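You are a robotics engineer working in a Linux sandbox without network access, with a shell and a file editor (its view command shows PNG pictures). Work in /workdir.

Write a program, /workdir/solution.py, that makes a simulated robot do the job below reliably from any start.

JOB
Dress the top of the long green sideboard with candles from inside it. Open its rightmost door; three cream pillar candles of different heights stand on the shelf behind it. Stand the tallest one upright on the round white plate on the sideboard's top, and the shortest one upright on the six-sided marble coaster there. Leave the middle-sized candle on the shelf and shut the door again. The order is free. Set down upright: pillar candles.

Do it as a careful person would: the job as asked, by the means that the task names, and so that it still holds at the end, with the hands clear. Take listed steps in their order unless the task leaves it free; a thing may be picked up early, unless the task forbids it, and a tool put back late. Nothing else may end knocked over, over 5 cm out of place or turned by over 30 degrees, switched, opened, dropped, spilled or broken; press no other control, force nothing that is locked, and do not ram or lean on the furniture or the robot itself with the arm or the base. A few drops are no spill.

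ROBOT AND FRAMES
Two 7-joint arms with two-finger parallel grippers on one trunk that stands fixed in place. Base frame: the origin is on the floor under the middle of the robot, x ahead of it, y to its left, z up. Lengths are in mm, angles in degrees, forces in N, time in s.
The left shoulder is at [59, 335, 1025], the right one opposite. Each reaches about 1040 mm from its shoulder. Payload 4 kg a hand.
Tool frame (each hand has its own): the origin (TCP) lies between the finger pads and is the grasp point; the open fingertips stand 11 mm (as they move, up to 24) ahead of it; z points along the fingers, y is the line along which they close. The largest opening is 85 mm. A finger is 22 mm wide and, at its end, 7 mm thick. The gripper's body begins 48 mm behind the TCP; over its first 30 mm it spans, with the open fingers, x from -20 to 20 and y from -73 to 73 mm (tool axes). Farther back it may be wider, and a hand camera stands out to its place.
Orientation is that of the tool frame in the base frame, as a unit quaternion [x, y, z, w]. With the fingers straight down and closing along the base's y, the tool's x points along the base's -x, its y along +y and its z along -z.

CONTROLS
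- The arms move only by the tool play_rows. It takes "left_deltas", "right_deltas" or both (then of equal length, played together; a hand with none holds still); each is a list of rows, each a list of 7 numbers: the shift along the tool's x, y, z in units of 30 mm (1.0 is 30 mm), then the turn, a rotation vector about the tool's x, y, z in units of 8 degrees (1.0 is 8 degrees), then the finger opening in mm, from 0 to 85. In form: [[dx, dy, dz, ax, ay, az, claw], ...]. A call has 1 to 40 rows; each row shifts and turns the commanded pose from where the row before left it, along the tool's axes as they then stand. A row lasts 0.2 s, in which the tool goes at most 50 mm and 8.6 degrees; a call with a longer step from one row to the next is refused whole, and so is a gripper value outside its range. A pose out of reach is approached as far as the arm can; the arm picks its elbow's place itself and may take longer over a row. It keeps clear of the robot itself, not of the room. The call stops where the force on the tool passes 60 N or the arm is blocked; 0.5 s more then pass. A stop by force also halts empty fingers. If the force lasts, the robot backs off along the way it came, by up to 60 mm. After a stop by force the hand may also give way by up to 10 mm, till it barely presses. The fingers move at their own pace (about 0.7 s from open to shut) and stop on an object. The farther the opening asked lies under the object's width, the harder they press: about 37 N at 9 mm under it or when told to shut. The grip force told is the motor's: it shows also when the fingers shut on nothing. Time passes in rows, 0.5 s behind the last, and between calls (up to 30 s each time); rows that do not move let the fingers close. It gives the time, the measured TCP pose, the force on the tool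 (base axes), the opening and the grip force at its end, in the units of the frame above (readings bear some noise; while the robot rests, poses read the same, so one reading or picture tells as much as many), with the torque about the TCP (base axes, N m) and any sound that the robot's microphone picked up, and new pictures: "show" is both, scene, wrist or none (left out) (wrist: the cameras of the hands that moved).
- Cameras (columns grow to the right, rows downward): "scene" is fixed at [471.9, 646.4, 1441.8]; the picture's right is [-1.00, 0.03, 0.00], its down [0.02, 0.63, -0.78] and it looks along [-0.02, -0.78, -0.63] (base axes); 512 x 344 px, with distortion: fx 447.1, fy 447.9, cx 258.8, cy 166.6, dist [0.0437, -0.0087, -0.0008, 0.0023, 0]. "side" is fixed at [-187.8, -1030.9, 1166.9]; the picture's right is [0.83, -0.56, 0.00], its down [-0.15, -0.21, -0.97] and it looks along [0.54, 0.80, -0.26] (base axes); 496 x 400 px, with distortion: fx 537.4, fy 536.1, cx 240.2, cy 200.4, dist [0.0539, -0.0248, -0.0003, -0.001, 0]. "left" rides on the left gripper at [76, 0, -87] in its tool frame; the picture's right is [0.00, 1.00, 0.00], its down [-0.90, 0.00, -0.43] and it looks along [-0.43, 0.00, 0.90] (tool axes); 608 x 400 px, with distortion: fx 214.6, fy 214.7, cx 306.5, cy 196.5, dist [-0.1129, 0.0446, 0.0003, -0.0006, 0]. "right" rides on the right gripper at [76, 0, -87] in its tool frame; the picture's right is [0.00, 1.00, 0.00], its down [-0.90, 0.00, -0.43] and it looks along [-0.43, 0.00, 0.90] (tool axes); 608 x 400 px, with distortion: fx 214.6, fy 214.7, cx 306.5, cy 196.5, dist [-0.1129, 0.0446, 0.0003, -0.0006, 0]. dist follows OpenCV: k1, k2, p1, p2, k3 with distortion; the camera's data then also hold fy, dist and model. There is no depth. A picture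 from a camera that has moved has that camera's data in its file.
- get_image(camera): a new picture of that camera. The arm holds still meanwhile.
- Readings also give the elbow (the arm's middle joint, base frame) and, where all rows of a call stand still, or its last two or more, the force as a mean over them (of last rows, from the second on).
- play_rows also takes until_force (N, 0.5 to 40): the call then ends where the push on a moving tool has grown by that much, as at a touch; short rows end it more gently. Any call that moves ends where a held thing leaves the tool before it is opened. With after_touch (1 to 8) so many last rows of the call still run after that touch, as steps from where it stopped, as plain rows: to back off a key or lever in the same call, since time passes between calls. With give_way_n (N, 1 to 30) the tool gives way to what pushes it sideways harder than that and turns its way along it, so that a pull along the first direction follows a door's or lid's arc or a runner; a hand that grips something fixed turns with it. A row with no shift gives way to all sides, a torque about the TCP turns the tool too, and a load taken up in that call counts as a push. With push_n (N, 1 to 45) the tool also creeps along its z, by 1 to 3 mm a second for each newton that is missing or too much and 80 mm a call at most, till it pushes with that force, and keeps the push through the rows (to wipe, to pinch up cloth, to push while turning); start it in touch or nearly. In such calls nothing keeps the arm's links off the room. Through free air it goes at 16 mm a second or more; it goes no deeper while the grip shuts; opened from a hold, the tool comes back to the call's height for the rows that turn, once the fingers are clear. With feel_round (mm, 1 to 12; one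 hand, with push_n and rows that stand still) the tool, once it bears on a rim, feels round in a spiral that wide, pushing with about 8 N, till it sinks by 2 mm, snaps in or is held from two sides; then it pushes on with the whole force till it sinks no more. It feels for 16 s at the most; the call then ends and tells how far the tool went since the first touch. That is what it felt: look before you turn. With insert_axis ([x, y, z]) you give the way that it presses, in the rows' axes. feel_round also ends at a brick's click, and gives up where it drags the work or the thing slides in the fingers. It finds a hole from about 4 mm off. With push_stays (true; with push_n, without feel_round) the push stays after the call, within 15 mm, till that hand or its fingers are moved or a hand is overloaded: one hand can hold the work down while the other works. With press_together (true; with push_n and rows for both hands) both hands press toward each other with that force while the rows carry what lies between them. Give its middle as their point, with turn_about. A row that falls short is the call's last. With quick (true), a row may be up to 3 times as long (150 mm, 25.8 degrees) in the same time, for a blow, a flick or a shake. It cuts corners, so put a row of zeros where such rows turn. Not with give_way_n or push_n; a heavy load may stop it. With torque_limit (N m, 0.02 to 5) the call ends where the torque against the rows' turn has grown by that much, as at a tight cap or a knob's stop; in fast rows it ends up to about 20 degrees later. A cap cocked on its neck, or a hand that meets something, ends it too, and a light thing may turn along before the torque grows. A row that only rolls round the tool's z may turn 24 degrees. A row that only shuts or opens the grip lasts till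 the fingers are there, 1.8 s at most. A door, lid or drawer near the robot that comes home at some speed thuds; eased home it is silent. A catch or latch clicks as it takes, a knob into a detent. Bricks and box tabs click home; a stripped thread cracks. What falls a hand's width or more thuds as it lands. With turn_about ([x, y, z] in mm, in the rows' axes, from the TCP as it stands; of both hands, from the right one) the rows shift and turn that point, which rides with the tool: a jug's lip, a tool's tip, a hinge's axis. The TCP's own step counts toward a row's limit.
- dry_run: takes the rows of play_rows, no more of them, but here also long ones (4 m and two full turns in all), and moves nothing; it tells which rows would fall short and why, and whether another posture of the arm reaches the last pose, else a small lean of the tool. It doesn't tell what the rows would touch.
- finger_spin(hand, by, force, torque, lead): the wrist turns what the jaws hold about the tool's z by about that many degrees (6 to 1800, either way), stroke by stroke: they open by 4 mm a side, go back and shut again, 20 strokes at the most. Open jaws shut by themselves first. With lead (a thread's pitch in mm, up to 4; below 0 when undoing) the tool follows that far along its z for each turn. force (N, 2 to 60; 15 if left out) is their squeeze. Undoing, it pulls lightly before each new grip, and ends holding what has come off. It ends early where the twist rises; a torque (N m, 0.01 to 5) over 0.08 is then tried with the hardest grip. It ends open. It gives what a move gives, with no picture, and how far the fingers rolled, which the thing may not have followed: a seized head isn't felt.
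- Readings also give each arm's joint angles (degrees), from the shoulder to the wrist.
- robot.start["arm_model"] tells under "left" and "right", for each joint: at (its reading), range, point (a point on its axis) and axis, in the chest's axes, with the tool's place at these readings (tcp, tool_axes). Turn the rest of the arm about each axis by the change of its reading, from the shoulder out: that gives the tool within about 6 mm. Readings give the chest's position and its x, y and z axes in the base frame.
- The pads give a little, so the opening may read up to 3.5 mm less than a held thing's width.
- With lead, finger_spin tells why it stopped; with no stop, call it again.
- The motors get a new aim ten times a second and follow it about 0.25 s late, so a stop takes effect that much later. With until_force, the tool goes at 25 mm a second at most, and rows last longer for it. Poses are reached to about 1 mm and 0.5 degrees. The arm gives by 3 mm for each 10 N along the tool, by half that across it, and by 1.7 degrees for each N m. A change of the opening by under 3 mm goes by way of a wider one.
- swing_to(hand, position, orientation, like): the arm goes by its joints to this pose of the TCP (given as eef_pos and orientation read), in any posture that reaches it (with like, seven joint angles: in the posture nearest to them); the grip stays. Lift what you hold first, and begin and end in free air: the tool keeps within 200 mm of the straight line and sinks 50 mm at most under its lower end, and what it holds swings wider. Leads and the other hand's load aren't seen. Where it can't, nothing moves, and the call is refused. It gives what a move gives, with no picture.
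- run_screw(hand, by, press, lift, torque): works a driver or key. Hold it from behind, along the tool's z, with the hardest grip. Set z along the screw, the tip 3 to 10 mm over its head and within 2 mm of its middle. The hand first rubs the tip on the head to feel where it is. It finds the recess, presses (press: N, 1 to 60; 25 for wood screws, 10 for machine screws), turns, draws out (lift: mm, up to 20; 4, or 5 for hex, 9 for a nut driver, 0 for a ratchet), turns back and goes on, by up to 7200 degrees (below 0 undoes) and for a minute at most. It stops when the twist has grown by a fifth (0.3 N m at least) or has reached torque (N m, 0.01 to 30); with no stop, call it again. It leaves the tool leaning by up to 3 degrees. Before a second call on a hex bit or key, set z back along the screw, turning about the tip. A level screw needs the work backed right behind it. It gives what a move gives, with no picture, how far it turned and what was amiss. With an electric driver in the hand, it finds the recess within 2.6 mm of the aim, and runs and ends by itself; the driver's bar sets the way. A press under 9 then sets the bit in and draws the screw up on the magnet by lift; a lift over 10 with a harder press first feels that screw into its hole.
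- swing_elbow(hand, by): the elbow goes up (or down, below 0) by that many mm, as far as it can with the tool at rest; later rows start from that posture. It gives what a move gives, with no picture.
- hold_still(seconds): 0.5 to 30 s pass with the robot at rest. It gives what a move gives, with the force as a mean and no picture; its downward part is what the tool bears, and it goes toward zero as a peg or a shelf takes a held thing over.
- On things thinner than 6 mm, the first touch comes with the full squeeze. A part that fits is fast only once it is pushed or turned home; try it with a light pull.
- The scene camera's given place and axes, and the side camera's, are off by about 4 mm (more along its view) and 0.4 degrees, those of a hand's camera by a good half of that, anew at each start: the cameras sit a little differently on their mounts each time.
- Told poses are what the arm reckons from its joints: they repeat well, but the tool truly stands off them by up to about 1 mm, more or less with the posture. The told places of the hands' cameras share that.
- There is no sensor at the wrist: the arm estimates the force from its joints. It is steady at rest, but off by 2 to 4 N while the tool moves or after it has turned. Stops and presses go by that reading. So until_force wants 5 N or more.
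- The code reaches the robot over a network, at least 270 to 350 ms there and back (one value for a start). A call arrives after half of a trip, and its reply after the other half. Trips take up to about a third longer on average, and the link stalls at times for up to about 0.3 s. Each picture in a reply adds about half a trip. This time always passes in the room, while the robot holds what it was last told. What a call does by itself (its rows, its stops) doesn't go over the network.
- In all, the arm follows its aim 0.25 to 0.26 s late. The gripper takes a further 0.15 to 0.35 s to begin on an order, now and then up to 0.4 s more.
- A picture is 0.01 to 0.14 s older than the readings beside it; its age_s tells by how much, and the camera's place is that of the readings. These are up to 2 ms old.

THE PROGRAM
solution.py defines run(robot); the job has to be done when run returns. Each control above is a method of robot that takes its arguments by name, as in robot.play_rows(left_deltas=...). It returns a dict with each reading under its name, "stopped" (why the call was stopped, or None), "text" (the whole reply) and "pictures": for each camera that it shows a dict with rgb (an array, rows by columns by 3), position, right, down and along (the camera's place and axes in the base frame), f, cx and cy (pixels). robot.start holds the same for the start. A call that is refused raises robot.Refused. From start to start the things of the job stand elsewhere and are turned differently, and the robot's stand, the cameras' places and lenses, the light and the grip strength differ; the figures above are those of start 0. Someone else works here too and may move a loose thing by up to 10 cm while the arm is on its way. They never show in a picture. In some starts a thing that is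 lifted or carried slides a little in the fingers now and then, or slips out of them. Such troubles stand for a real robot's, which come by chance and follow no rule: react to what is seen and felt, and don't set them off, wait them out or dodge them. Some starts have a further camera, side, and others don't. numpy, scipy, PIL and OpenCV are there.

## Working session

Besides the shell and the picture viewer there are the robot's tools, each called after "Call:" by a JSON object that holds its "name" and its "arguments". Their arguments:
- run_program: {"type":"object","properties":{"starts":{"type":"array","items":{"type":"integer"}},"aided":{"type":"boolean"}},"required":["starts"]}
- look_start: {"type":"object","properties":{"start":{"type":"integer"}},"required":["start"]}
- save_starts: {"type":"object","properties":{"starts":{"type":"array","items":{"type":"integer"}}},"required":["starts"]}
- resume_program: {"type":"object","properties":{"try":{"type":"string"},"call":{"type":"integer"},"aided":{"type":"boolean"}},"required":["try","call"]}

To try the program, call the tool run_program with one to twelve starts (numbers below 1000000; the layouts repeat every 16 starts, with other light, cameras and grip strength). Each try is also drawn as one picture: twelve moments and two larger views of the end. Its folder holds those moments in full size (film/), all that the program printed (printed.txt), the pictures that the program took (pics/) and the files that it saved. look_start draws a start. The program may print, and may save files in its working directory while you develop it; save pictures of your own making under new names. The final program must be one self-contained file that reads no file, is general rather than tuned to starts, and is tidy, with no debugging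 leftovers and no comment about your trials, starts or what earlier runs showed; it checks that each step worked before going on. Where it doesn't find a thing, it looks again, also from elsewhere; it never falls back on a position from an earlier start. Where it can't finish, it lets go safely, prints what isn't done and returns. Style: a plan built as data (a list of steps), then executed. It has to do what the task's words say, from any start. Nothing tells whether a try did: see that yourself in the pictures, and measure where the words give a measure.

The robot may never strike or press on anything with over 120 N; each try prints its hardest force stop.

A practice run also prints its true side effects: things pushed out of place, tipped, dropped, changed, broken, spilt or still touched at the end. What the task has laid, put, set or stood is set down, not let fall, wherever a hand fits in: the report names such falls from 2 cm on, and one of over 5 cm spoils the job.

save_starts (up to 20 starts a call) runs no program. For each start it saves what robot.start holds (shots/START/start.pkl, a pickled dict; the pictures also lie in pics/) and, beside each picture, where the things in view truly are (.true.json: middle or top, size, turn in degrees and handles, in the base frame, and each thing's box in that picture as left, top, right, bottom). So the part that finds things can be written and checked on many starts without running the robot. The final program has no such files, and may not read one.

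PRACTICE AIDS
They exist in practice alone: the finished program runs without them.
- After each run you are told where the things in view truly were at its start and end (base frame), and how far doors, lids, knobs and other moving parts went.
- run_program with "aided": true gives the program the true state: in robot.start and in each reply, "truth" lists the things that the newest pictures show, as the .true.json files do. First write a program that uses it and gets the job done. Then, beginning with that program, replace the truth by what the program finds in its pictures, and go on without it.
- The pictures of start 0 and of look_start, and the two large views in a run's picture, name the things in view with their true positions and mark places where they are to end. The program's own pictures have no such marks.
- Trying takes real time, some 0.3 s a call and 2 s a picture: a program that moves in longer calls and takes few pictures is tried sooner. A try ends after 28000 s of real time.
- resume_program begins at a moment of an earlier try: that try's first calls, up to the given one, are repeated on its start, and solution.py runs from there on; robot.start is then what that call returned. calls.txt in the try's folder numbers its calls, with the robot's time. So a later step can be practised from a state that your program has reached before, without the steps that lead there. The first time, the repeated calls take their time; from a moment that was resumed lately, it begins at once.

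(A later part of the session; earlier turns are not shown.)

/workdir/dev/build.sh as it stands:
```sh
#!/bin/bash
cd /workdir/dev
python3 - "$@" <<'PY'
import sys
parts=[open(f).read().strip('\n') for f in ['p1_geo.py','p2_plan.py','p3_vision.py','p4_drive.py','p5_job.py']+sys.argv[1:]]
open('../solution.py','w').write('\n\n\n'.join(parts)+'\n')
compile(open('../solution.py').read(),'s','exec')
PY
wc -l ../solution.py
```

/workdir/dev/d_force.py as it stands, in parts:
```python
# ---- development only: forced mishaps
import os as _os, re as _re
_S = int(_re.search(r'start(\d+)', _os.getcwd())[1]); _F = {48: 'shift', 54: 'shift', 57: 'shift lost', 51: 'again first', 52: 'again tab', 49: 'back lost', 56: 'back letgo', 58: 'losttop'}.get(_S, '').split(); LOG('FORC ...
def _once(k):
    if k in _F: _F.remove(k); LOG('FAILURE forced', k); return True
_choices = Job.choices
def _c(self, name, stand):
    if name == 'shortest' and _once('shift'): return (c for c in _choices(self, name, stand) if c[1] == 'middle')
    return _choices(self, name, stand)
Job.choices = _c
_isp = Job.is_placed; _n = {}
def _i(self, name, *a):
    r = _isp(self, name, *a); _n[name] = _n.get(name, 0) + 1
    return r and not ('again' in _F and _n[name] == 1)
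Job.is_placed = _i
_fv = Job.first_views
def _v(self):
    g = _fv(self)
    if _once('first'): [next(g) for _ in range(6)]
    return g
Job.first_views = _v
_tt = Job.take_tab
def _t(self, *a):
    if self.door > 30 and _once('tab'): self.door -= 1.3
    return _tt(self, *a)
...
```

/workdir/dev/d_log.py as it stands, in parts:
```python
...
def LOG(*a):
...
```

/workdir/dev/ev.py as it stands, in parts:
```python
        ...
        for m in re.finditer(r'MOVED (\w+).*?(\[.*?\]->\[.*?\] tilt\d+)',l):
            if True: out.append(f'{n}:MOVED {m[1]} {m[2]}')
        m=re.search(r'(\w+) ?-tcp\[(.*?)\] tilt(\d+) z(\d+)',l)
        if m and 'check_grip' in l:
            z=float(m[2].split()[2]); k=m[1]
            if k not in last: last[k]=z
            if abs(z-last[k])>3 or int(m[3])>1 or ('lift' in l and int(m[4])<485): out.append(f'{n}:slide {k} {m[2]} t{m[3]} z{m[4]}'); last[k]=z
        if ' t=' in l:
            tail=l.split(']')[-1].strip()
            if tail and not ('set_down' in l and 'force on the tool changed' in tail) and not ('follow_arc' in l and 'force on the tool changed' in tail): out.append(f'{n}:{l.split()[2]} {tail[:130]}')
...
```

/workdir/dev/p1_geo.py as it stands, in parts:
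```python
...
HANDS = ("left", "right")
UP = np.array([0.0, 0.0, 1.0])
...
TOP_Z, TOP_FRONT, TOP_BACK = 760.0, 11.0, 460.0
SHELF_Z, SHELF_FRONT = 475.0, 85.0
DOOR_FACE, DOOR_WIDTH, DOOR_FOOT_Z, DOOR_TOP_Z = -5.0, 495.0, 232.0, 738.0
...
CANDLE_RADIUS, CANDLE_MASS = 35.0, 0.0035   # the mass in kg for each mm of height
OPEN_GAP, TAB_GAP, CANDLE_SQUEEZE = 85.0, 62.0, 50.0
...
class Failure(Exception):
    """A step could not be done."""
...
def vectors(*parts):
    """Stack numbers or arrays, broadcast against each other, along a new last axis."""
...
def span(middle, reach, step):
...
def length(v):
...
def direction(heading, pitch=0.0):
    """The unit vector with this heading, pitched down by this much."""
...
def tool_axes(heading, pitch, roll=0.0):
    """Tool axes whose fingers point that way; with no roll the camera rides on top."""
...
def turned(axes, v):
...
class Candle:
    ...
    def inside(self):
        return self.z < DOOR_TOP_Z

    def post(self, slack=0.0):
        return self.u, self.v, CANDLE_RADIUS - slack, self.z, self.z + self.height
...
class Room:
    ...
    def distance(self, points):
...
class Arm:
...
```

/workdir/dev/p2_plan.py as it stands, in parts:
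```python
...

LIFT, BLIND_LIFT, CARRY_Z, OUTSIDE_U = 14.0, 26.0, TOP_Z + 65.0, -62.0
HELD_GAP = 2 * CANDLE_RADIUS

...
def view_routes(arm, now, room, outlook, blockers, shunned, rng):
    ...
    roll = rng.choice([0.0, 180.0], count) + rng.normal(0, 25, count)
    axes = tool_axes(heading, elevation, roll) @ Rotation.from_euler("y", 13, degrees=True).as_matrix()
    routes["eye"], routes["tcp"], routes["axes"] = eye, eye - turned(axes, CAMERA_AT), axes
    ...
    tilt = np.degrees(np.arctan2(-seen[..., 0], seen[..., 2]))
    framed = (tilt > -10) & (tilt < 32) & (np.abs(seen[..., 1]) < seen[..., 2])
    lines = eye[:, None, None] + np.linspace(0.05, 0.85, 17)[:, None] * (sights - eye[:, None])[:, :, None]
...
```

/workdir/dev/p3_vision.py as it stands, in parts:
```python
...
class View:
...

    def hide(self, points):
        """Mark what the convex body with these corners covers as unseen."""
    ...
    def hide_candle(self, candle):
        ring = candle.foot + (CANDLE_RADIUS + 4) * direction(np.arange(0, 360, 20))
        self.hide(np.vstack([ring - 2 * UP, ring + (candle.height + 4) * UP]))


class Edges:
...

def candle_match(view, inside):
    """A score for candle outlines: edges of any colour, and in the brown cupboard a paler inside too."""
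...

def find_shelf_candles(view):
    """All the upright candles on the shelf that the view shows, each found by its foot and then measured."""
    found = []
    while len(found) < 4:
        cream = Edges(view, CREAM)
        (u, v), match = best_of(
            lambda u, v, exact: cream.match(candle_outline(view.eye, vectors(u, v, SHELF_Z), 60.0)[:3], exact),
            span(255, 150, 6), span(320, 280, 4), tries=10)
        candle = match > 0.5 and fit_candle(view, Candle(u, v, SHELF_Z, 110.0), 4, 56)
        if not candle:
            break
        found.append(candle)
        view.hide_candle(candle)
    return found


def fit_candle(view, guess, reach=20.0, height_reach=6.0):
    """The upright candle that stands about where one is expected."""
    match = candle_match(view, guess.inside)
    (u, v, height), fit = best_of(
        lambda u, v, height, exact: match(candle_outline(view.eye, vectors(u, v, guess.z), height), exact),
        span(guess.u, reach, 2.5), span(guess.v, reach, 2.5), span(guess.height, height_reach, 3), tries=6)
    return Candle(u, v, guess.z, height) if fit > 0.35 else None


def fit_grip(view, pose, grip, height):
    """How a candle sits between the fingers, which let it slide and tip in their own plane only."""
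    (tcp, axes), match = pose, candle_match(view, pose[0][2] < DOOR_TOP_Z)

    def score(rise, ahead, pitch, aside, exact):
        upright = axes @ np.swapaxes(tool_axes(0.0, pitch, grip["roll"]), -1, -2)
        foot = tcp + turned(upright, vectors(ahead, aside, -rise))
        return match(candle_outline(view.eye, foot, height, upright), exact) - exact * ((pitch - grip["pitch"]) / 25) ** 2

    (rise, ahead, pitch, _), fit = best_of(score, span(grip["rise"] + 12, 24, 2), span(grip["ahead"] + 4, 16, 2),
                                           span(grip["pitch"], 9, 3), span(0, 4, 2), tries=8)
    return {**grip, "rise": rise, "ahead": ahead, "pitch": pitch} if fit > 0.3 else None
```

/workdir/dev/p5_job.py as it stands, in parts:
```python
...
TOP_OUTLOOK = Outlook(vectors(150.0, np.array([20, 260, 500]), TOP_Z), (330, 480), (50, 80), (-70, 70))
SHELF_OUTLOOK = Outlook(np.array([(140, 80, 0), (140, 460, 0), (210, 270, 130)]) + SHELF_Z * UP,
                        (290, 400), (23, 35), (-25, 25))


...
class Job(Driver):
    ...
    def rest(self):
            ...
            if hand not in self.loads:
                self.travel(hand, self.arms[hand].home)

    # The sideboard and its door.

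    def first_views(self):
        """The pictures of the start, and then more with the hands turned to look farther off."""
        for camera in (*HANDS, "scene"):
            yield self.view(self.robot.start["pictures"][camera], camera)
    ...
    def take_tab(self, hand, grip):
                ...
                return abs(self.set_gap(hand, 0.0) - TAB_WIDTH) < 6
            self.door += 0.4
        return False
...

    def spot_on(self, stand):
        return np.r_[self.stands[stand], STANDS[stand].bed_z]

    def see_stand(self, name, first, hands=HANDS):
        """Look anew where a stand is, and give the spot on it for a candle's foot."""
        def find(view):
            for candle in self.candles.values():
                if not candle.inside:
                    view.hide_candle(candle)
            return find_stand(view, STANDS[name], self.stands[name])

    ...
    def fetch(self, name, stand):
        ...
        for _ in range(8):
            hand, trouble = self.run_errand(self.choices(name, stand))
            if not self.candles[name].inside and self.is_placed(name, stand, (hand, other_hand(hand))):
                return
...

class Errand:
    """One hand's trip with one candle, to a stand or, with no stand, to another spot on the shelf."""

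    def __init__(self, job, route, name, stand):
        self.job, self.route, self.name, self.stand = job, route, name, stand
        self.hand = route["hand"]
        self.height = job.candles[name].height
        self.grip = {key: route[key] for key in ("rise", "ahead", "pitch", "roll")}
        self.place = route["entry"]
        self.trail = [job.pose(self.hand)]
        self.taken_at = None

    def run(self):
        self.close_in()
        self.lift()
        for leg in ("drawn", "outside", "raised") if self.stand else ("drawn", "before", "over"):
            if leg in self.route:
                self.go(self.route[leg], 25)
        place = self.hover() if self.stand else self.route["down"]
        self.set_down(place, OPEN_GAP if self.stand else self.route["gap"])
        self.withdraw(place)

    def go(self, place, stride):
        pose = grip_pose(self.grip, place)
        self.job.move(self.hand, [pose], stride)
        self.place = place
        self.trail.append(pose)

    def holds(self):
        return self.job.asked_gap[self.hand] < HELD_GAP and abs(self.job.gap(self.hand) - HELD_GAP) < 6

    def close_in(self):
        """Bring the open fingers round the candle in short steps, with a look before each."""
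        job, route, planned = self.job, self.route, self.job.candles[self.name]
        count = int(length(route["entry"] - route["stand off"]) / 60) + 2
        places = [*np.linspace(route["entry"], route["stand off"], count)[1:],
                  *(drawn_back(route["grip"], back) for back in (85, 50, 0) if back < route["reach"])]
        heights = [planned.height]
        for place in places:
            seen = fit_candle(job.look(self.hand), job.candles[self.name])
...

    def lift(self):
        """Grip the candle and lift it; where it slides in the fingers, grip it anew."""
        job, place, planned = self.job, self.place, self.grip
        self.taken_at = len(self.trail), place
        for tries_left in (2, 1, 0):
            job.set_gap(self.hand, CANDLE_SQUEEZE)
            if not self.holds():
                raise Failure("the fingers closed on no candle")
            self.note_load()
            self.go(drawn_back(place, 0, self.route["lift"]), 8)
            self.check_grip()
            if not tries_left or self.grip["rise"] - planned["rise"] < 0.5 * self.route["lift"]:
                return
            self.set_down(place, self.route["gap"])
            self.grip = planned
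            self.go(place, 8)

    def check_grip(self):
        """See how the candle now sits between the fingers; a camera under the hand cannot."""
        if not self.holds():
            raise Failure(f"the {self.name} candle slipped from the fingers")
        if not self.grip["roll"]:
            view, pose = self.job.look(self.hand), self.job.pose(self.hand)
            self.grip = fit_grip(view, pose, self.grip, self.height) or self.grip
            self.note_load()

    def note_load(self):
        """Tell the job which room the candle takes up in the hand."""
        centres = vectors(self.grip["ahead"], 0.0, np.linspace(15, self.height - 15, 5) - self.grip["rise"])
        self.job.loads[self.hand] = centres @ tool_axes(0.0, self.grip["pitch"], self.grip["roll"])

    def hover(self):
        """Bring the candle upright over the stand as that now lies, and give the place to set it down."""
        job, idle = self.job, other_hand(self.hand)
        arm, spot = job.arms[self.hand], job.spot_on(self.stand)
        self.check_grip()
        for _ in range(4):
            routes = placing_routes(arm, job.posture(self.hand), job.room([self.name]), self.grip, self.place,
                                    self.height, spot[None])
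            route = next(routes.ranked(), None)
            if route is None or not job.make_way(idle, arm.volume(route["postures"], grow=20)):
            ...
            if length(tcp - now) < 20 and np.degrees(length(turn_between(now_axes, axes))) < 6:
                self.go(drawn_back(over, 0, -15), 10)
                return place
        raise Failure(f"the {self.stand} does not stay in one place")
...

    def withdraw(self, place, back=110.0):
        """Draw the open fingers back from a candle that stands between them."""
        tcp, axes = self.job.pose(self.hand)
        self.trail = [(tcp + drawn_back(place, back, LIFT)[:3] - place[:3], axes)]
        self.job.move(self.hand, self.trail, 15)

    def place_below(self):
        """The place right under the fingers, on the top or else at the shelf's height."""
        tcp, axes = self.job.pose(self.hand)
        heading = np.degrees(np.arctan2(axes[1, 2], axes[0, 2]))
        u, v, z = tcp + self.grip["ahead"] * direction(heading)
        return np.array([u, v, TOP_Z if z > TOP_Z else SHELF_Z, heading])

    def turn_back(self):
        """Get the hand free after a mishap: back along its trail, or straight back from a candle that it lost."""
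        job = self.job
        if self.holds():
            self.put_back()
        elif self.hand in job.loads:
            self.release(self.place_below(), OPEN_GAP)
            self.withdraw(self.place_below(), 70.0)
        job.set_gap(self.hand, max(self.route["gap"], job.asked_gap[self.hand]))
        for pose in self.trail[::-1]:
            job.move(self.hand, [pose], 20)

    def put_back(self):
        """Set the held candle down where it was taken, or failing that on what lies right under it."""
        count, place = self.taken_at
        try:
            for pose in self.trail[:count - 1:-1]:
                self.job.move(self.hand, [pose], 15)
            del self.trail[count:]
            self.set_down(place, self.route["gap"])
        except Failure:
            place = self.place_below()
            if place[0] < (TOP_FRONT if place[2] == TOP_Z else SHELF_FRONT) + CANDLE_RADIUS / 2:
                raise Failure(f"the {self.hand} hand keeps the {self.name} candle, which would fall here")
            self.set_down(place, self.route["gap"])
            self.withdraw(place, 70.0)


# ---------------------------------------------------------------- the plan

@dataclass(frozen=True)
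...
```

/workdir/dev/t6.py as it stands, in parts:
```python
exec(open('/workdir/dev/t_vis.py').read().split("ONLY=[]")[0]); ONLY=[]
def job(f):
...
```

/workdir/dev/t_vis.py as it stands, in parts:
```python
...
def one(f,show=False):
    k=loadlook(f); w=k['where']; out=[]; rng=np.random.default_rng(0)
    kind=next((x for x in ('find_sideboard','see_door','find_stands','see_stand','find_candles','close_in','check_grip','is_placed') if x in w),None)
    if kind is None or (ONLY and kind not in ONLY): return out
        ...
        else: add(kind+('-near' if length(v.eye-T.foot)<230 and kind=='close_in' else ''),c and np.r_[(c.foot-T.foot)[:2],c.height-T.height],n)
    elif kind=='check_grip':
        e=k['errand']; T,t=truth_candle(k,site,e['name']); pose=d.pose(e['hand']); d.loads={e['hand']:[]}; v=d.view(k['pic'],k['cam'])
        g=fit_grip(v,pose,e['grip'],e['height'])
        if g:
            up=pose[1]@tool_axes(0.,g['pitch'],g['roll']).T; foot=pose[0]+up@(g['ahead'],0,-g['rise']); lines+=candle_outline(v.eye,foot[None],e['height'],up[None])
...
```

```bash
cd /workdir/dev; mkdir -p bak && cp p?_*.py bak/ && python3 - <<'EOF'
import re
def sub(f, a, b, n=1):
    s = open(f).read()
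    assert s.count(a) == n, (f, a, s.count(a))
    open(f, 'w').write(s.replace(a, b))

# geometry
sub('p1_geo.py', "        return self.z < DOOR_TOP_Z\n", "        return self.z == SHELF_Z\n\n    @property\n    def fallen(self):\n        return self.z < SHELF_Z\n")
# planning
sub('p2_plan.py', "LIFT, BLIND_LIFT, CARRY_Z, OUTSIDE_U = 14.0, 26.0, TOP_Z + 65.0, -62.0\n",
    "LIFT, BLIND_LIFT = 14.0, 26.0   # how far a candle is lifted on the shelf, with and without a view of the grip\n"
    "CARRY_Z = TOP_Z + 45.0          # the height of a candle's foot on its way over the top\n"
    "OUTSIDE_U = -62.0               # where a candle rises past the top's edge\n")
sub('p2_plan.py', 'Rotation.from_euler("y", 13, degrees=True)', 'Rotation.from_euler("y", 9, degrees=True)')
sub('p2_plan.py', '(tilt < 32)', '(tilt < 27)')
# vision
sub('p3_vision.py', '''    def hide(self, points):''', '''    def shows(self, points):
        """The share of these points that lie in the open part of the picture."""
        pixels = self.project(points)
        return ndimage.map_coordinates(self.clear, (pixels.imag, pixels.real), order=0).mean()

    def hide(self, points):''')
s = open('p3_vision.py').read()
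i = s.index('def candle_match(')
s = s[:i] + '''def find_shelf_candles(view):
    """The upright candles on the shelf whose tops the view shows, each found by its foot and then measured."""
    found, clear = [], view.clear.copy()
    while len(found) < 4:
        cream = Edges(view, CREAM)
        (u, v), match = best_of(
            lambda u, v, exact: cream.match(candle_outline(view.eye, vectors(u, v, SHELF_Z), 60.0)[:3], exact),
            span(255, 150, 6), span(320, 280, 4), tries=10)
        candle = match > 0.5 and fit_candle(view, Candle(u, v, SHELF_Z, 110.0), 4, 56)
        if not candle:
            break
        found.append(candle)
        view.hide_candle(candle)
    view.clear = clear
    return [candle for candle in found if view.shows(candle.ring(candle.height + 12)) > 0.8]


def fit_candle(view, guess, reach=20.0, height_reach=6.0):
    """The upright candle that stands about where one is expected; in the cupboard it is paler than all else."""
    cues = [Edges(view), Edges(view, CREAM)] if guess.inside else [Edges(view)]

    def score(u, v, height, exact):
        lines = candle_outline(view.eye, vectors(u, v, guess.z), height)
        return np.mean([cue.match(lines, exact) for cue in cues], 0)

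    (u, v, height), match = best_of(score, span(guess.u, reach, 2.5), span(guess.v, reach, 2.5),
                                    span(guess.height, height_reach, 3), tries=6)
    return Candle(u, v, guess.z, height) if match > 0.35 else None


def fit_grip(view, pose, grip, height):
    """The rise, ahead and pitch of a candle between the fingers, which let it slide and tip in their plane only."""
    (tcp, axes), edges = pose, Edges(view)

    def score(rise, ahead, pitch, aside, exact):
        upright = axes @ np.swapaxes(tool_axes(0.0, pitch, grip["roll"]), -1, -2)
        foot = tcp + turned(upright, vectors(ahead, aside, -rise))
        match = edges.match(candle_outline(view.eye, foot, height, upright), exact)
        return match - exact * ((pitch - grip["pitch"]) / 25) ** 2

    best, match = best_of(score, span(grip["rise"] + 12, 24, 2), span(grip["ahead"] + 6, 18, 2),
                          span(grip["pitch"], 9, 3), span(0, 4, 2), tries=8)
    return best[:3] if match > 0.25 else None
'''
open('p3_vision.py', 'w').write(s)
sub('p3_vision.py', '''        ring = candle.foot + (CANDLE_RADIUS + 4) * direction(np.arange(0, 360, 20))
        self.hide(np.vstack([ring - 2 * UP, ring + (candle.height + 4) * UP]))
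''', '''        self.hide(np.vstack([candle.ring(-2, 4), candle.ring(candle.height + 4, 4)]))
''')
sub('p1_geo.py', '''    def post(self, slack=0.0):''', '''    def ring(self, rise, grow=0.0):
        return self.foot + rise * UP + (CANDLE_RADIUS + grow) * direction(np.arange(0, 360, 20))

    def post(self, slack=0.0):''')

# job
f = 'p5_job.py'
sub(f, '''SHELF_OUTLOOK = Outlook(np.array([(140, 80, 0), (140, 460, 0), (210, 270, 130)]) + SHELF_Z * UP,
                        (290, 400), (23, 35), (-25, 25))
''', '''SHELF_OUTLOOK = Outlook(np.array([(140, 80, 0), (140, 460, 0), (210, 90, 150), (210, 450, 150)]) + SHELF_Z * UP,
                        (290, 400), (22, 34), (-25, 25))
BRINK_U = SHELF_FRONT + 24.0   # the last place at which the shelf bears a candle safely
SEAT = ("rise", "ahead", "pitch")   # the parts of a grip that change when the candle slides
''')
sub(f, '''                self.travel(hand, self.arms[hand].home)

''', '''                self.travel(hand, self.arms[hand].home)
        for hand in HANDS:
            balls = self.volume(hand)
            if (self.room().distance(balls[:, :3]) < balls[:, 3]).any():
                raise Failure(f"the {hand} arm may still touch something")

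''')
sub(f, "self.door += 0.4", "self.door += 0.5")
sub(f, '''    def spot_on(self, stand):
        return np.r_[self.stands[stand], STANDS[stand].bed_z]
''', '''    def spot_on(self, stand):
        return np.r_[self.stands[stand], STANDS[stand].bed_z]

    def level_under(self, u, v, z):
        """The height of what would bear a candle that is let down from a point: stand, top, shelf or floor."""
        if u < (TOP_FRONT if z > TOP_Z else SHELF_FRONT) + 10:
            return 0.0
        beds = [STANDS[name].bed_z for name, at in self.stands.items() if length(at - (u, v)) < STANDS[name].radius]
        return max([TOP_Z, *beds]) if z > TOP_Z else SHELF_Z
''')
sub(f, '''            hand, trouble = self.run_errand(self.choices(name, stand))
''', '''            if self.candles[name].fallen:
                raise Failure("it slipped from the fingers and fell out of reach")
            hand, trouble = self.run_errand(self.choices(name, stand))
''')
sub(f, "if not self.candles[name].inside and self.is_placed(", "if self.candles[name].z >= TOP_Z and self.is_placed(")
s = open(f).read()
i, j = s.index('class Errand:'), s.index('    def close_in(self):')
s = s[:i] + '''class Errand:
    """One hand's trip with one candle, to a stand or, with no stand, to another spot on the shelf."""

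    def __init__(self, job, route, name, stand):
        self.job, self.route, self.name, self.stand = job, route, name, stand
        self.hand = route["hand"]
        self.height = job.candles[name].height
        self.grip = self.planned_grip = {key: route[key] for key in (*SEAT, "roll")}
        self.camera_bias = 0.0
        self.place = route["entry"]
        self.trail = [job.pose(self.hand)]
        self.taken_at = None

    def run(self):
        self.close_in()
        self.lift()
        self.secure()
        if self.stand is None:
            for leg in ("drawn", "before", "over"):
                self.go(self.route[leg], 15)
            place, gap = self.route["down"], self.route["gap"]
        else:
            if "outside" in self.route:
                self.carry_out()
            self.go(self.route["raised"], 25)
            place, gap = self.hover(), OPEN_GAP
        self.set_down(place, gap)
        self.withdraw(place, 110.0)

    def go(self, place, stride):
        pose = grip_pose(self.grip, place)
        self.job.move(self.hand, [pose], stride)
        self.place = place
        self.trail.append(pose)

    def holds(self):
        return self.job.asked_gap[self.hand] < HELD_GAP and abs(self.job.gap(self.hand) - HELD_GAP) < 6

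''' + s[j:]
i, j = s.index('    def lift(self):'), s.index('    def note_load(self):')
s = s[:i] + '''    def lift(self):
        """Grip the candle and lift it. While it still stands, its known seat shows how far the camera errs."""
        self.taken_at = len(self.trail), self.place
        self.job.set_gap(self.hand, CANDLE_SQUEEZE)
        if not self.holds():
            raise Failure("the fingers closed on no candle")
        self.note_load()
        seen = self.see_seat()
        if seen is not None:
            self.camera_bias = np.clip(seen - [self.grip[key] for key in SEAT], -6, 6)
        self.go(drawn_back(self.place, 0, self.route["lift"]), 8)

    def see_seat(self):
        """How the candle sits between the fingers; a camera that rides under the hand cannot tell."""
        if self.grip["roll"]:
            return None
        return fit_grip(self.job.look(self.hand), self.job.pose(self.hand), self.grip, self.height)

    def check_grip(self):
        """Bring the grip up to date, and tell how far the candle has slid down or toward the fingertips."""
        if not self.holds():
            raise Failure(f"the {self.name} candle slipped from the fingers")
        seen = self.see_seat()
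        if seen is not None:
            self.grip = {**self.grip, **dict(zip(SEAT, seen - self.camera_bias))}
            self.note_load()
        return max(self.grip[key] - self.planned_grip[key] for key in ("rise", "ahead"))

    def secure(self):
        """If the candle has slid while it is low over a place to stand, set it down there and grip it anew."""
        for _ in range(2):
            if self.check_grip() < LIFT / 2:
                return
            place = self.place_below()
            self.set_down(place, self.route["gap"])
            self.grip = self.planned_grip
            self.trail = [grip_pose(self.grip, drawn_back(place, 55.0))]
            self.go(place, 8)
            self.lift()

    def carry_out(self):
        """Take the candle out over the shelf's edge, and back to it once if it then sits loosely."""
        way = [self.place, self.route["drawn"], self.route["outside"]]
        cut = 2 if way[1][0] > BRINK_U else 1
        inner, outer = way[cut - 1], way[cut]
        brink = outer + (inner - outer) * np.interp(BRINK_U, (outer[0], inner[0]), (0, 1))
        for place in (*way[1:cut], brink):
            self.go(place, 15)
        for may_return in (True, False):
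            self.secure()
            for place in way[cut:]:
                self.go(place, 15)
            if not may_return or self.check_grip() < 12:
                return
            for place in (*way[cut:-1], brink):
                self.go(drawn_back(place, 0, -LIFT / 2), 10)

''' + s[j:]
open(f, 'w').write(s)
sub(f, "                self.go(drawn_back(over, 0, -15), 10)\n", "                self.go(over, 10)\n")
sub(f, "    def withdraw(self, place, back=110.0):", "    def withdraw(self, place, back):")
s = open(f).read()
i, j = s.index('    def place_below(self):'), s.index('# ---------------------------------------------------------------- the plan')
s = s[:i] + '''    def place_below(self):
        """The place right under the fingers."""
        tcp, axes = self.job.pose(self.hand)
        heading = np.degrees(np.arctan2(axes[1, 2], axes[0, 2]))
        u, v, z = tcp + self.grip["ahead"] * direction(heading)
        return np.array([u, v, self.job.level_under(u, v, z), heading])

    def turn_back(self):
        """Get the hand free after a mishap: back along its trail, or straight back from a candle that it lost."""
        job = self.job
        if self.holds():
            self.put_back()
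        elif self.hand in job.loads:
            place = self.place_below()
            self.release(place, OPEN_GAP)
            self.withdraw(place, 0.0 if job.candles[self.name].fallen else 55.0)
        job.set_gap(self.hand, max(self.route["gap"], job.asked_gap[self.hand]))
        for pose in self.trail[::-1]:
            job.move(self.hand, [pose], 20)

    def put_back(self):
        """Set the held candle down where it was taken, or failing that on what lies right under it."""
        count, place = self.taken_at
        try:
            for pose in self.trail[:count - 1:-1]:
                self.job.move(self.hand, [pose], 15)
            del self.trail[count:]
            self.set_down(place, self.route["gap"])
        except Failure:
            place = self.place_below()
            if place[2] < SHELF_Z:
                raise Failure(f"the {self.hand} hand keeps the {self.name} candle, which would fall here") from None
            self.set_down(place, self.route["gap"])
            self.withdraw(place, 55.0)


''' + s[j:]
open(f, 'w').write(s)
EOF
grep -n "inside" p?_*.py; ./build.sh
```

```text
p1_geo.py:1:"""Dress the green sideboard with two of the pillar candles that stand inside it.
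p1_geo.py:150:    def inside(self):
p1_geo.py:180:    """Distance from each point to the nearest box; below 0 inside one."""
p1_geo.py:190:    """Distance from each point to the nearest upright cylinder; below 0 inside one."""
p1_geo.py:306:        inside = np.minimum(q - self.low, self.high - q).min(1)
p1_geo.py:307:        return np.minimum.reduce([clear, 2.0 * (inside - 2.0), 15 * (SHOULDER_TORQUE - self.strain(pose, mass))])
p2_plan.py:293:        if candle.inside:
p2_plan.py:350:    if not candle.inside:
p3_vision.py:198:    cues = [Edges(view), Edges(view, CREAM)] if guess.inside else [Edges(view)]
p5_job.py:258:                if not candle.inside:
p5_job.py:268:        names, seen = [name for name in CANDLES if name not in self.candles or self.candles[name].inside], []
p5_job.py:308:            if candle.inside:
p5_job.py:310:        for wanted in self.routes_for(name, goal, without=["middle"])[:1] if candle.inside else ():
p5_job.py:331:        if self.candles[name].inside:
1665 ../solution.py
```

```bash
cd /workdir/dev; python3 - <<'EOF'
def sub(f, a, b, n=1):
    s = open(f).read()
    assert s.count(a) == n, (f, a, s.count(a))
    open(f, 'w').write(s.replace(a, b))
sub('p1_geo.py', "return self.z == SHELF_Z", "return 0 < self.z < DOOR_TOP_Z")
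sub('p1_geo.py', "return self.z < SHELF_Z", "return self.z == 0")
f='p5_job.py'
sub(f, "self.withdraw(place, 110.0)", "self.withdraw(place, 110.0, LIFT)")
sub(f, "def withdraw(self, place, back):", "def withdraw(self, place, back, rise=0.0):")
sub(f, "drawn_back(place, back, LIFT)[:3]", "drawn_back(place, back, rise)[:3]")
sub(f, "if place[2] < SHELF_Z:", "if place[2] == 0:")
s=open('t_vis.py').read()
s=s.replace("        g=fit_grip(v,pose,e['grip'],e['height'])\n","        g=fit_grip(v,pose,e['grip'],e['height']); g=None if g is None else {**e['grip'],**dict(zip(('rise','ahead','pitch'),g))}\n").replace("'check_grip','is_placed')","'check_grip','see_seat','is_placed')").replace("elif kind=='check_grip':","elif kind in('check_grip','see_seat'):")
open('t_vis.py','w').write(s)
s=open('ev.py').read()
s=s.replace("if m and 'check_grip' in l:","if m and ('check_grip' in l or 'see_seat' in l):").replace(" or ('lift' in l and int(m[4])<485)","")
s=s.replace("if True: out.append","if 'is_placed' not in l and 'find_stands' not in l: out.append")
s=s.replace("        if ' t=' in l:\n","        if 'set_gap<release<set_down' in l and 0: pass\n        if 'set_down<secure' in l: out.append(f'{n}:REGRIP')\n        if ' t=' in l:\n")
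open('ev.py','w').write(s)
open('d_force.py','w').write('''# ---- development only: forced mishaps
import os as _os, re as _re
_S = int(_re.search(r'start(\\d+)', _os.getcwd())[1]); _F = {64: 'in:tallest out:shortest', 68: 'out:tallest in:shortest', 65: 'fall:tallest', 71: 'lost:tallest back:shortest in:shortest'}.get(_S, '').split(); LOG('FORCE', _F)
def _once(k, e):
    k += ':' + e.name
    if k in _F and not e.grip['roll'] and e.stand: _F.remove(k); LOG('FAILURE forced', k); return True
def _slip(e, back):
    e.job.set_gap(e.hand, 78.0); e.job.move(e.hand, [grip_pose(e.grip, drawn_back(e.place, back))], 10); e.job.set_gap(e.hand, CANDLE_SQUEEZE)
_secure = Errand.secure
def _s(self):
    self.n = getattr(self, 'n', 0) + 1
    if self.n == 2 and _once('in', self): _slip(self, 14)
    if self.n == 2 and _once('lost', self): self.job.set_gap(self.hand, OPEN_GAP); raise Failure('forced')
    _secure(self)
    if self.n == 2 and _once('out', self): _slip(self, 8)
Errand.secure = _s
_hv = Errand.hover
def _h(self):
    if _once('fall', self): self.job.set_gap(self.hand, OPEN_GAP); raise Failure('forced')
    p = _hv(self)
    if _once('back', self): raise Failure('forced')
    return p
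Errand.hover = _h
''')
EOF
./build.sh d_log.py d_force.py; export OMP_NUM_THREADS=1 OPENBLAS_NUM_THREADS=1; N=6 python3 t_vis.py '01[234]*' find_candles
```

```text
1757 ../solution.py
== reject: 49/49 score 0.17/0.24/0.31 mean [0.] sd [0.] t 1.4
== shelf: 116/126 score 0.51/0.79/0.85 mean [-0.3 -0.3 -0.5] sd [3.  2.9 1.7] t 1.4
    012_start11/look05 0.24 None tallest
    013_start32/look05 0.23 None tallest
    013_start33/look05 0.25 None shortest
    013_start35/look05 0.25 None tallest
    013_start36/look05 0.23 None tallest
    014_start49/look05 0.24 None tallest
    ... 20
```

```bash
cd /workdir/dev; export OMP_NUM_THREADS=1 OPENBLAS_NUM_THREADS=1; N=20 python3 t_vis.py '01[234]*' find_candles; rm -f /tmp/m.png; python3 t_vis.py show 012_start11/look05 013_start32/look05 013_start33/look05 013_start35/look05 013_start36/look05 014_start49/look05
```

```text
== reject: 49/49 score 0.17/0.24/0.31 mean [0.] sd [0.] t 1.7
== shelf: 116/126 score 0.51/0.79/0.85 mean [-0.3 -0.3 -0.5] sd [3.  2.9 1.7] t 1.7
    012_start11/look05 0.24 None tallest
    013_start32/look05 0.23 None tallest
    013_start33/look05 0.25 None shortest
    013_start35/look05 0.25 None tallest
    013_start36/look05 0.23 None tallest
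    014_start49/look05 0.24 None tallest
    014_start51/look10 0.26 None tallest
    014_start52/look05 0.21 None tallest
    014_start57/look05 0.18 None tallest
    014_start58/look05 0.26 None tallest
    012_start9/look12 0.72 [-9.3 -5.6 -2.5] shortest
    013_start23/look05 0.53 [-4.8  0.1  8.1] tallest
    012_start9/look12 0.79 [-7.7 -3.9 -3.6] middle
    014_start52/look05 0.75 [7.  1.9 0.6] shortest
    014_start49/look05 0.80 [-3.8 -7.  -2.4] shortest
    014_start52/look05 0.77 [6.9 1.2 1.2] middle
    012_start9/look12 0.82 [-6.8 -2.3 -2.2] tallest
    012_start9/look25 0.75 [ 6.4 -0.2  1. ] shortest
    014_start49/look41 0.74 [6.  6.3 0.5] shortest
    014_start48/look38 0.76 [ 4.  -6.1  2. ] tallest
    ... 20
ok
```

View /tmp/m.png

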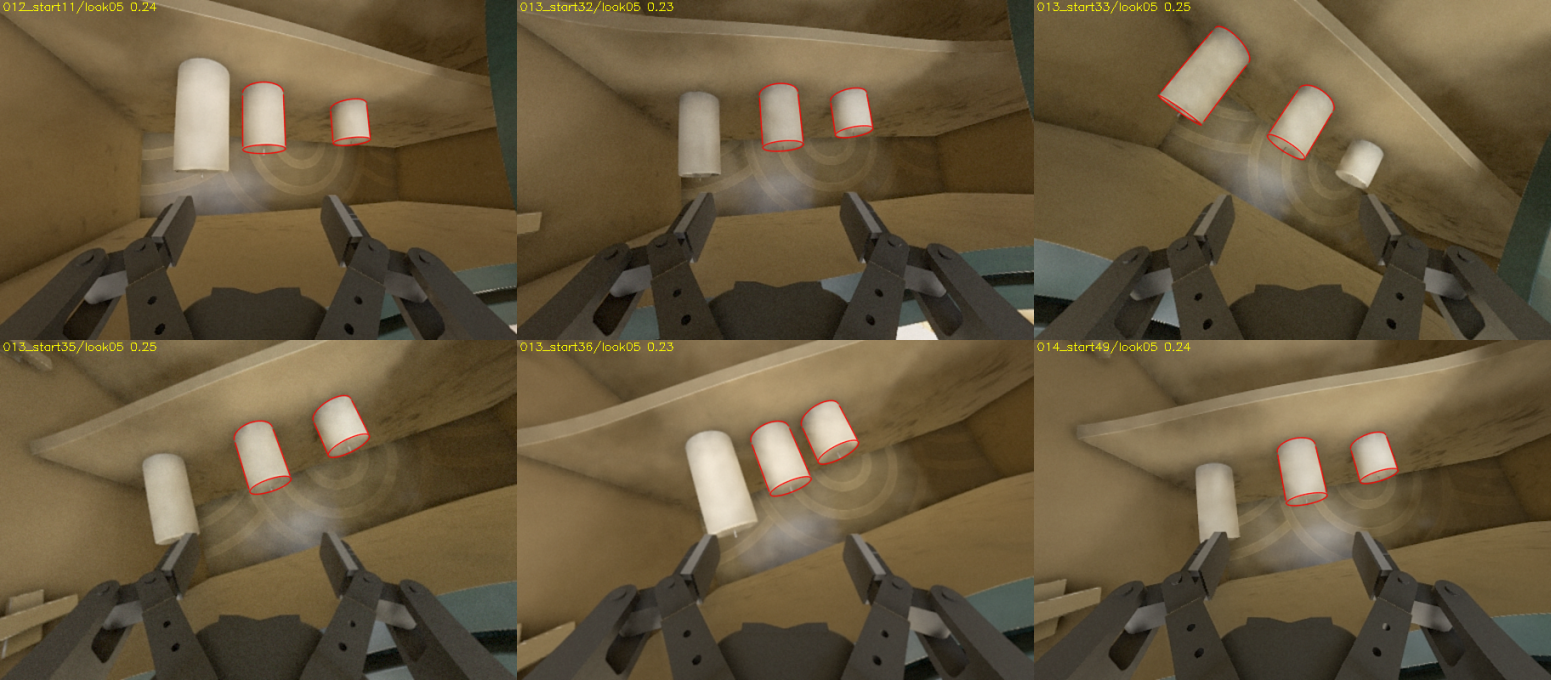

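Call:
{"name": "run_program", "arguments": {"starts": [64,68,65,71,73,75], "aided": true}}

```text
start 64: the program ran to its end; ended at 366 s after 154 calls; force stops 0; side effects: none; picture: runs/017_start64/film.png
truly, at the start (base frame, mm): fourth sideboard door middle [667.0, -53.0, 484.0], turned to 0.0 degrees (shut 0.0, open 108.0); side plate middle [755.0, -154.0, 770.0], turned -175.0 degrees; marble coaster middle [767.0, 28.0, 764.0], turned -86.0 degrees; bowl price tag middle [889.0, 248.0, 862.0], turned to -0.0 degrees (shut -2.0, open 150.0)
truly, at the end (base frame, mm): fourth sideboard door middle [667.0, -53.0, 484.0], turned to -0.0 degrees (shut 0.0, open 108.0); tall pillar candle middle [757.0, -146.0, 836.0], turned -99.0 degrees; side plate middle [755.0, -154.0, 770.0], turned -175.0 degrees; short pillar candle middle [774.0, 32.0, 805.0], turned -112.0 degrees; marble coaster middle [767.0, 28.0, 764.0], turned -86.0 degrees; bowl price tag middle [889.0, 248.0, 862.0], turned to -0.0 degrees (shut -2.0, open 150.0)
truly, parts that move: fourth sideboard door turns from 0 (shut) to 108 (open) degrees: 0 at the start, 0 to 68.1 on the way, -0 at the end; bowl price tag turns from -2 (shut) to 150 (open) degrees: -0 at the start, -0 to -0 on the way, -0 at the end; right lamp price tag turns from -2 (shut) to 150 (open) degrees: -0 at the start, -0 to -0 on the way, -0 at the end; right marble lamp knob turns from 0 (shut) to 90 (open) degrees: 90 at the start, 90 to 90 on the way, 90 at the end; third sideboard door turns from 0 (shut) to 100 (open) degrees: 0 at the start, 0 to 0 on the way, 0 at the end; painting price tag turns from -2 (shut) to 150 (open) degrees: 0 at the start, 0 to 0 on the way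, 0 at the end

start 68: the program ran to its end; ended at 382 s after 165 calls; force stops 0; side effects: none; picture: runs/017_start68/film.png
truly, at the start (base frame, mm): fourth sideboard door middle [580.0, 80.0, 484.0], turned to 0.0 degrees (shut 0.0, open 108.0); side plate middle [757.0, 49.0, 770.0], turned -45.0 degrees; marble coaster middle [571.0, 196.0, 764.0], turned -99.0 degrees; right lamp price tag middle [705.0, 253.0, 1151.0], turned to -0.0 degrees (shut -2.0, open 150.0); right marble lamp middle [746.0, 293.0, 1143.0], turned -45.0 degrees; bowl price tag middle [524.0, 451.0, 862.0], turned to -0.0 degrees (shut -2.0, open 150.0)
truly, at the end (base frame, mm): fourth sideboard door middle [580.0, 80.0, 484.0], turned to -0.0 degrees (shut 0.0, open 108.0); tall pillar candle middle [758.0, 50.0, 836.0], turned -70.0 degrees; side plate middle [757.0, 49.0, 770.0], turned -45.0 degrees; short pillar candle middle [569.0, 195.0, 805.0], turned -111.0 degrees; marble coaster middle [571.0, 196.0, 764.0], turned -99.0 degrees; right lamp price tag middle [705.0, 253.0, 1151.0], turned to -0.0 degrees (shut -2.0, open 150.0); right marble lamp middle [746.0, 293.0, 1143.0], turned -45.0 degrees; bowl price tag middle [524.0, 451.0, 862.0], turned to -0.0 degrees (shut -2.0, open 150.0)
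truly, parts that move: fourth sideboard door turns from 0 (shut) to 108 (open) degrees: 0 at the start, 0 to 81.5 on the way, -0 at the end; right lamp price tag turns from -2 (shut) to 150 (open) degrees: -0 at the start, -0 to -0 on the way, -0 at the end; bowl price tag turns from -2 (shut) to 150 (open) degrees: -0 at the start, -0 to -0 on the way, -0 at the end; painting price tag turns from -2 (shut) to 150 (open) degrees: 0 at the start, 0 to 0 on the way, 0 at the end; third sideboard door turns from 0 (shut) to 100 (open) degrees: 0 at the start, 0 to 0 on the way, 0 at the end

start 65: the program ran to its end; ended at 296 s after 110 calls; force stops 0; side effects: pillar tipped; pillar on the floor; pillar was dropped, not set down; picture: runs/017_start65/film.png
truly, at the start (base frame, mm): fourth sideboard door middle [667.0, 47.0, 484.0], turned to 0.0 degrees (shut 0.0, open 108.0); side plate middle [849.0, -124.0, 770.0], turned -93.0 degrees; marble coaster middle [805.0, 233.0, 764.0], turned -27.0 degrees
truly, at the end (base frame, mm): fourth sideboard door middle [667.0, 47.0, 484.0], turned to -0.0 degrees (shut 0.0, open 108.0); tall pillar candle middle [556.0, 508.0, 35.0], turned -71.0 degrees; side plate middle [849.0, -124.0, 770.0], turned -93.0 degrees; short pillar candle middle [804.0, 235.0, 805.0], turned -138.0 degrees; marble coaster middle [805.0, 233.0, 764.0], turned -27.0 degrees
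truly, parts that move: fourth sideboard door turns from 0 (shut) to 108 (open) degrees: 0 at the start, 0 to 69.1 on the way, -0 at the end; bowl price tag turns from -2 (shut) to 150 (open) degrees: -0 at the start, -0 to -0 on the way, -0 at the end; right lamp price tag turns from -2 (shut) to 150 (open) degrees: -0 at the start, -0 to -0 on the way, -0 at the end; right marble lamp knob turns from 0 (shut) to 90 (open) degrees: 90 at the start, 90 to 90 on the way, 90 at the end; third sideboard door turns from 0 (shut) to 100 (open) degrees: 0 at the start, 0 to 0 on the way, 0 at the end; painting price tag turns from -2 (shut) to 150 (open) degrees: 0 at the start, 0 to 0 on the way, 0 at the end
Not done: stand the tallest candle on the plate (it slipped from the fingers and fell out of reach).

start 71: the program ran to its end; ended at 371 s after 149 calls; force stops 0; side effects: pillar tipped; pillar on the floor; pillar was dropped, not set down; picture: runs/017_start71/film.png
truly, at the start (base frame, mm): fourth sideboard door middle [650.0, 80.0, 484.0], turned to 0.0 degrees (shut 0.0, open 108.0); side plate middle [843.0, 54.0, 770.0], turned 126.0 degrees; marble coaster middle [665.0, 370.0, 764.0], turned 24.0 degrees; bowl price tag middle [594.0, 451.0, 862.0], turned to -0.0 degrees (shut -2.0, open 150.0); right lamp price tag middle [776.0, 253.0, 1151.0], turned to -0.0 degrees (shut -2.0, open 150.0); right marble lamp middle [817.0, 294.0, 1143.0], turned -45.0 degrees; right marble lamp knob middle [792.0, 270.0, 1288.0], turned to 90.0 degrees (shut 0.0, open 90.0)
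truly, at the end (base frame, mm): fourth sideboard door middle [650.0, 80.0, 484.0], turned to 0.0 degrees (shut 0.0, open 108.0); tall pillar candle middle [842.0, 53.0, 836.0], turned 44.0 degrees; side plate middle [843.0, 54.0, 770.0], turned 126.0 degrees; short pillar candle middle [745.0, -11.0, 34.0], turned 21.0 degrees; marble coaster middle [665.0, 370.0, 764.0], turned 24.0 degrees; bowl price tag middle [594.0, 451.0, 862.0], turned to -0.0 degrees (shut -2.0, open 150.0); right lamp price tag middle [776.0, 253.0, 1151.0], turned to -0.0 degrees (shut -2.0, open 150.0); right marble lamp middle [817.0, 294.0, 1143.0], turned -45.0 degrees; right marble lamp knob middle [792.0, 270.0, 1288.0], turned to 90.0 degrees (shut 0.0, open 90.0)
truly, parts that move: fourth sideboard door turns from 0 (shut) to 108 (open) degrees: 0 at the start, 0 to 90.1 on the way, 0 at the end; bowl price tag turns from -2 (shut) to 150 (open) degrees: -0 at the start, -0 to -0 on the way, -0 at the end; right lamp price tag turns from -2 (shut) to 150 (open) degrees: -0 at the start, -0 to -0 on the way, -0 at the end; right marble lamp knob turns from 0 (shut) to 90 (open) degrees: 90 at the start, 90 to 90 on the way, 90 at the end; third sideboard door turns from 0 (shut) to 100 (open) degrees: 0 at the start, 0 to 0 on the way, 0 at the end
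Not done: stand the shortest candle on the coaster (it slipped from the fingers and fell out of reach).

start 73: the program ran to its end; ended at 395 s after 159 calls; force stops 0; side effects: none; picture: runs/017_start73/film.png
truly, at the start (base frame, mm): fourth sideboard door middle [646.0, -297.0, 484.0], turned to 0.0 degrees (shut 0.0, open 108.0); side plate middle [627.0, -520.0, 770.0], turned -51.0 degrees; marble coaster middle [772.0, -310.0, 764.0], turned 108.0 degrees; right lamp price tag middle [819.0, -423.0, 1151.0], turned to -0.0 degrees (shut -2.0, open 150.0); furniture polish spray trigger middle [278.0, -924.0, 1025.0], turned to -0.0 degrees (shut 0.0, open 20.0)
truly, at the end (base frame, mm): fourth sideboard door middle [646.0, -297.0, 484.0], turned to -0.0 degrees (shut 0.0, open 108.0); tall pillar candle middle [623.0, -518.0, 836.0], turned 135.0 degrees; side plate middle [627.0, -520.0, 770.0], turned -51.0 degrees; short pillar candle middle [778.0, -313.0, 805.0], turned 52.0 degrees; marble coaster middle [772.0, -310.0, 764.0], turned 108.0 degrees; right lamp price tag middle [819.0, -423.0, 1151.0], turned to -0.0 degrees (shut -2.0, open 150.0); furniture polish spray trigger middle [278.0, -924.0, 1025.0], turned to -0.0 degrees (shut 0.0, open 20.0)
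truly, parts that move: fourth sideboard door turns from 0 (shut) to 108 (open) degrees: 0 at the start, 0 to 65.4 on the way, -0 at the end; right lamp price tag turns from -2 (shut) to 150 (open) degrees: -0 at the start, -0 to -0 on the way, -0 at the end; furniture polish spray trigger turns from 0 (shut) to 20 (open) degrees: -0 at the start, -0 to -0 on the way, -0 at the end; bowl price tag turns from -2 (shut) to 150 (open) degrees: -0 at the start, -0 to -0 on the way, -0 at the end; third sideboard door turns from 0 (shut) to 100 (open) degrees: 0 at the start, 0 to 0 on the way, 0 at the end; painting price tag turns from -2 (shut) to 150 (open) degrees: 0 at the start, 0 to 0 on the way, 0 at the end

start 75: the program ran to its end; ended at 306 s after 123 calls; force stops 0; side effects: none; picture: runs/017_start75/film.png
truly, at the start (base frame, mm): fourth sideboard door middle [650.0, 80.0, 484.0], turned to 0.0 degrees (shut 0.0, open 108.0); side plate middle [902.0, 93.0, 770.0], turned -128.0 degrees; marble coaster middle [675.0, 164.0, 764.0], turned 18.0 degrees; bowl price tag middle [595.0, 451.0, 862.0], turned to -0.0 degrees (shut -2.0, open 150.0); right lamp price tag middle [776.0, 253.0, 1151.0], turned to -0.0 degrees (shut -2.0, open 150.0); right marble lamp middle [817.0, 293.0, 1143.0], turned -45.0 degrees; onyx bowl middle [392.0, 671.0, 866.0], turned -45.0 degrees
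truly, at the end (base frame, mm): fourth sideboard door middle [650.0, 80.0, 484.0], turned to 0.0 degrees (shut 0.0, open 108.0); tall pillar candle middle [902.0, 92.0, 836.0], turned 146.0 degrees; side plate middle [902.0, 93.0, 770.0], turned -128.0 degrees; short pillar candle middle [675.0, 161.0, 805.0], turned -139.0 degrees; marble coaster middle [675.0, 164.0, 764.0], turned 18.0 degrees; bowl price tag middle [595.0, 451.0, 862.0], turned to -0.0 degrees (shut -2.0, open 150.0); right lamp price tag middle [776.0, 253.0, 1151.0], turned to -0.0 degrees (shut -2.0, open 150.0); right marble lamp middle [817.0, 293.0, 1143.0], turned -45.0 degrees; onyx bowl middle [392.0, 671.0, 866.0], turned -45.0 degrees
truly, parts that move: fourth sideboard door turns from 0 (shut) to 108 (open) degrees: 0 at the start, 0 to 90.1 on the way, 0 at the end; bowl price tag turns from -2 (shut) to 150 (open) degrees: -0 at the start, -0 to -0 on the way, -0 at the end; right lamp price tag turns from -2 (shut) to 150 (open) degrees: -0 at the start, -0 to -0 on the way, -0 at the end; painting price tag turns from -2 (shut) to 150 (open) degrees: 0 at the start, 0 to 0 on the way, 0 at the end; third sideboard door turns from 0 (shut) to 100 (open) degrees: 0 at the start, 0 to 0 on the way, 0 at the end
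```

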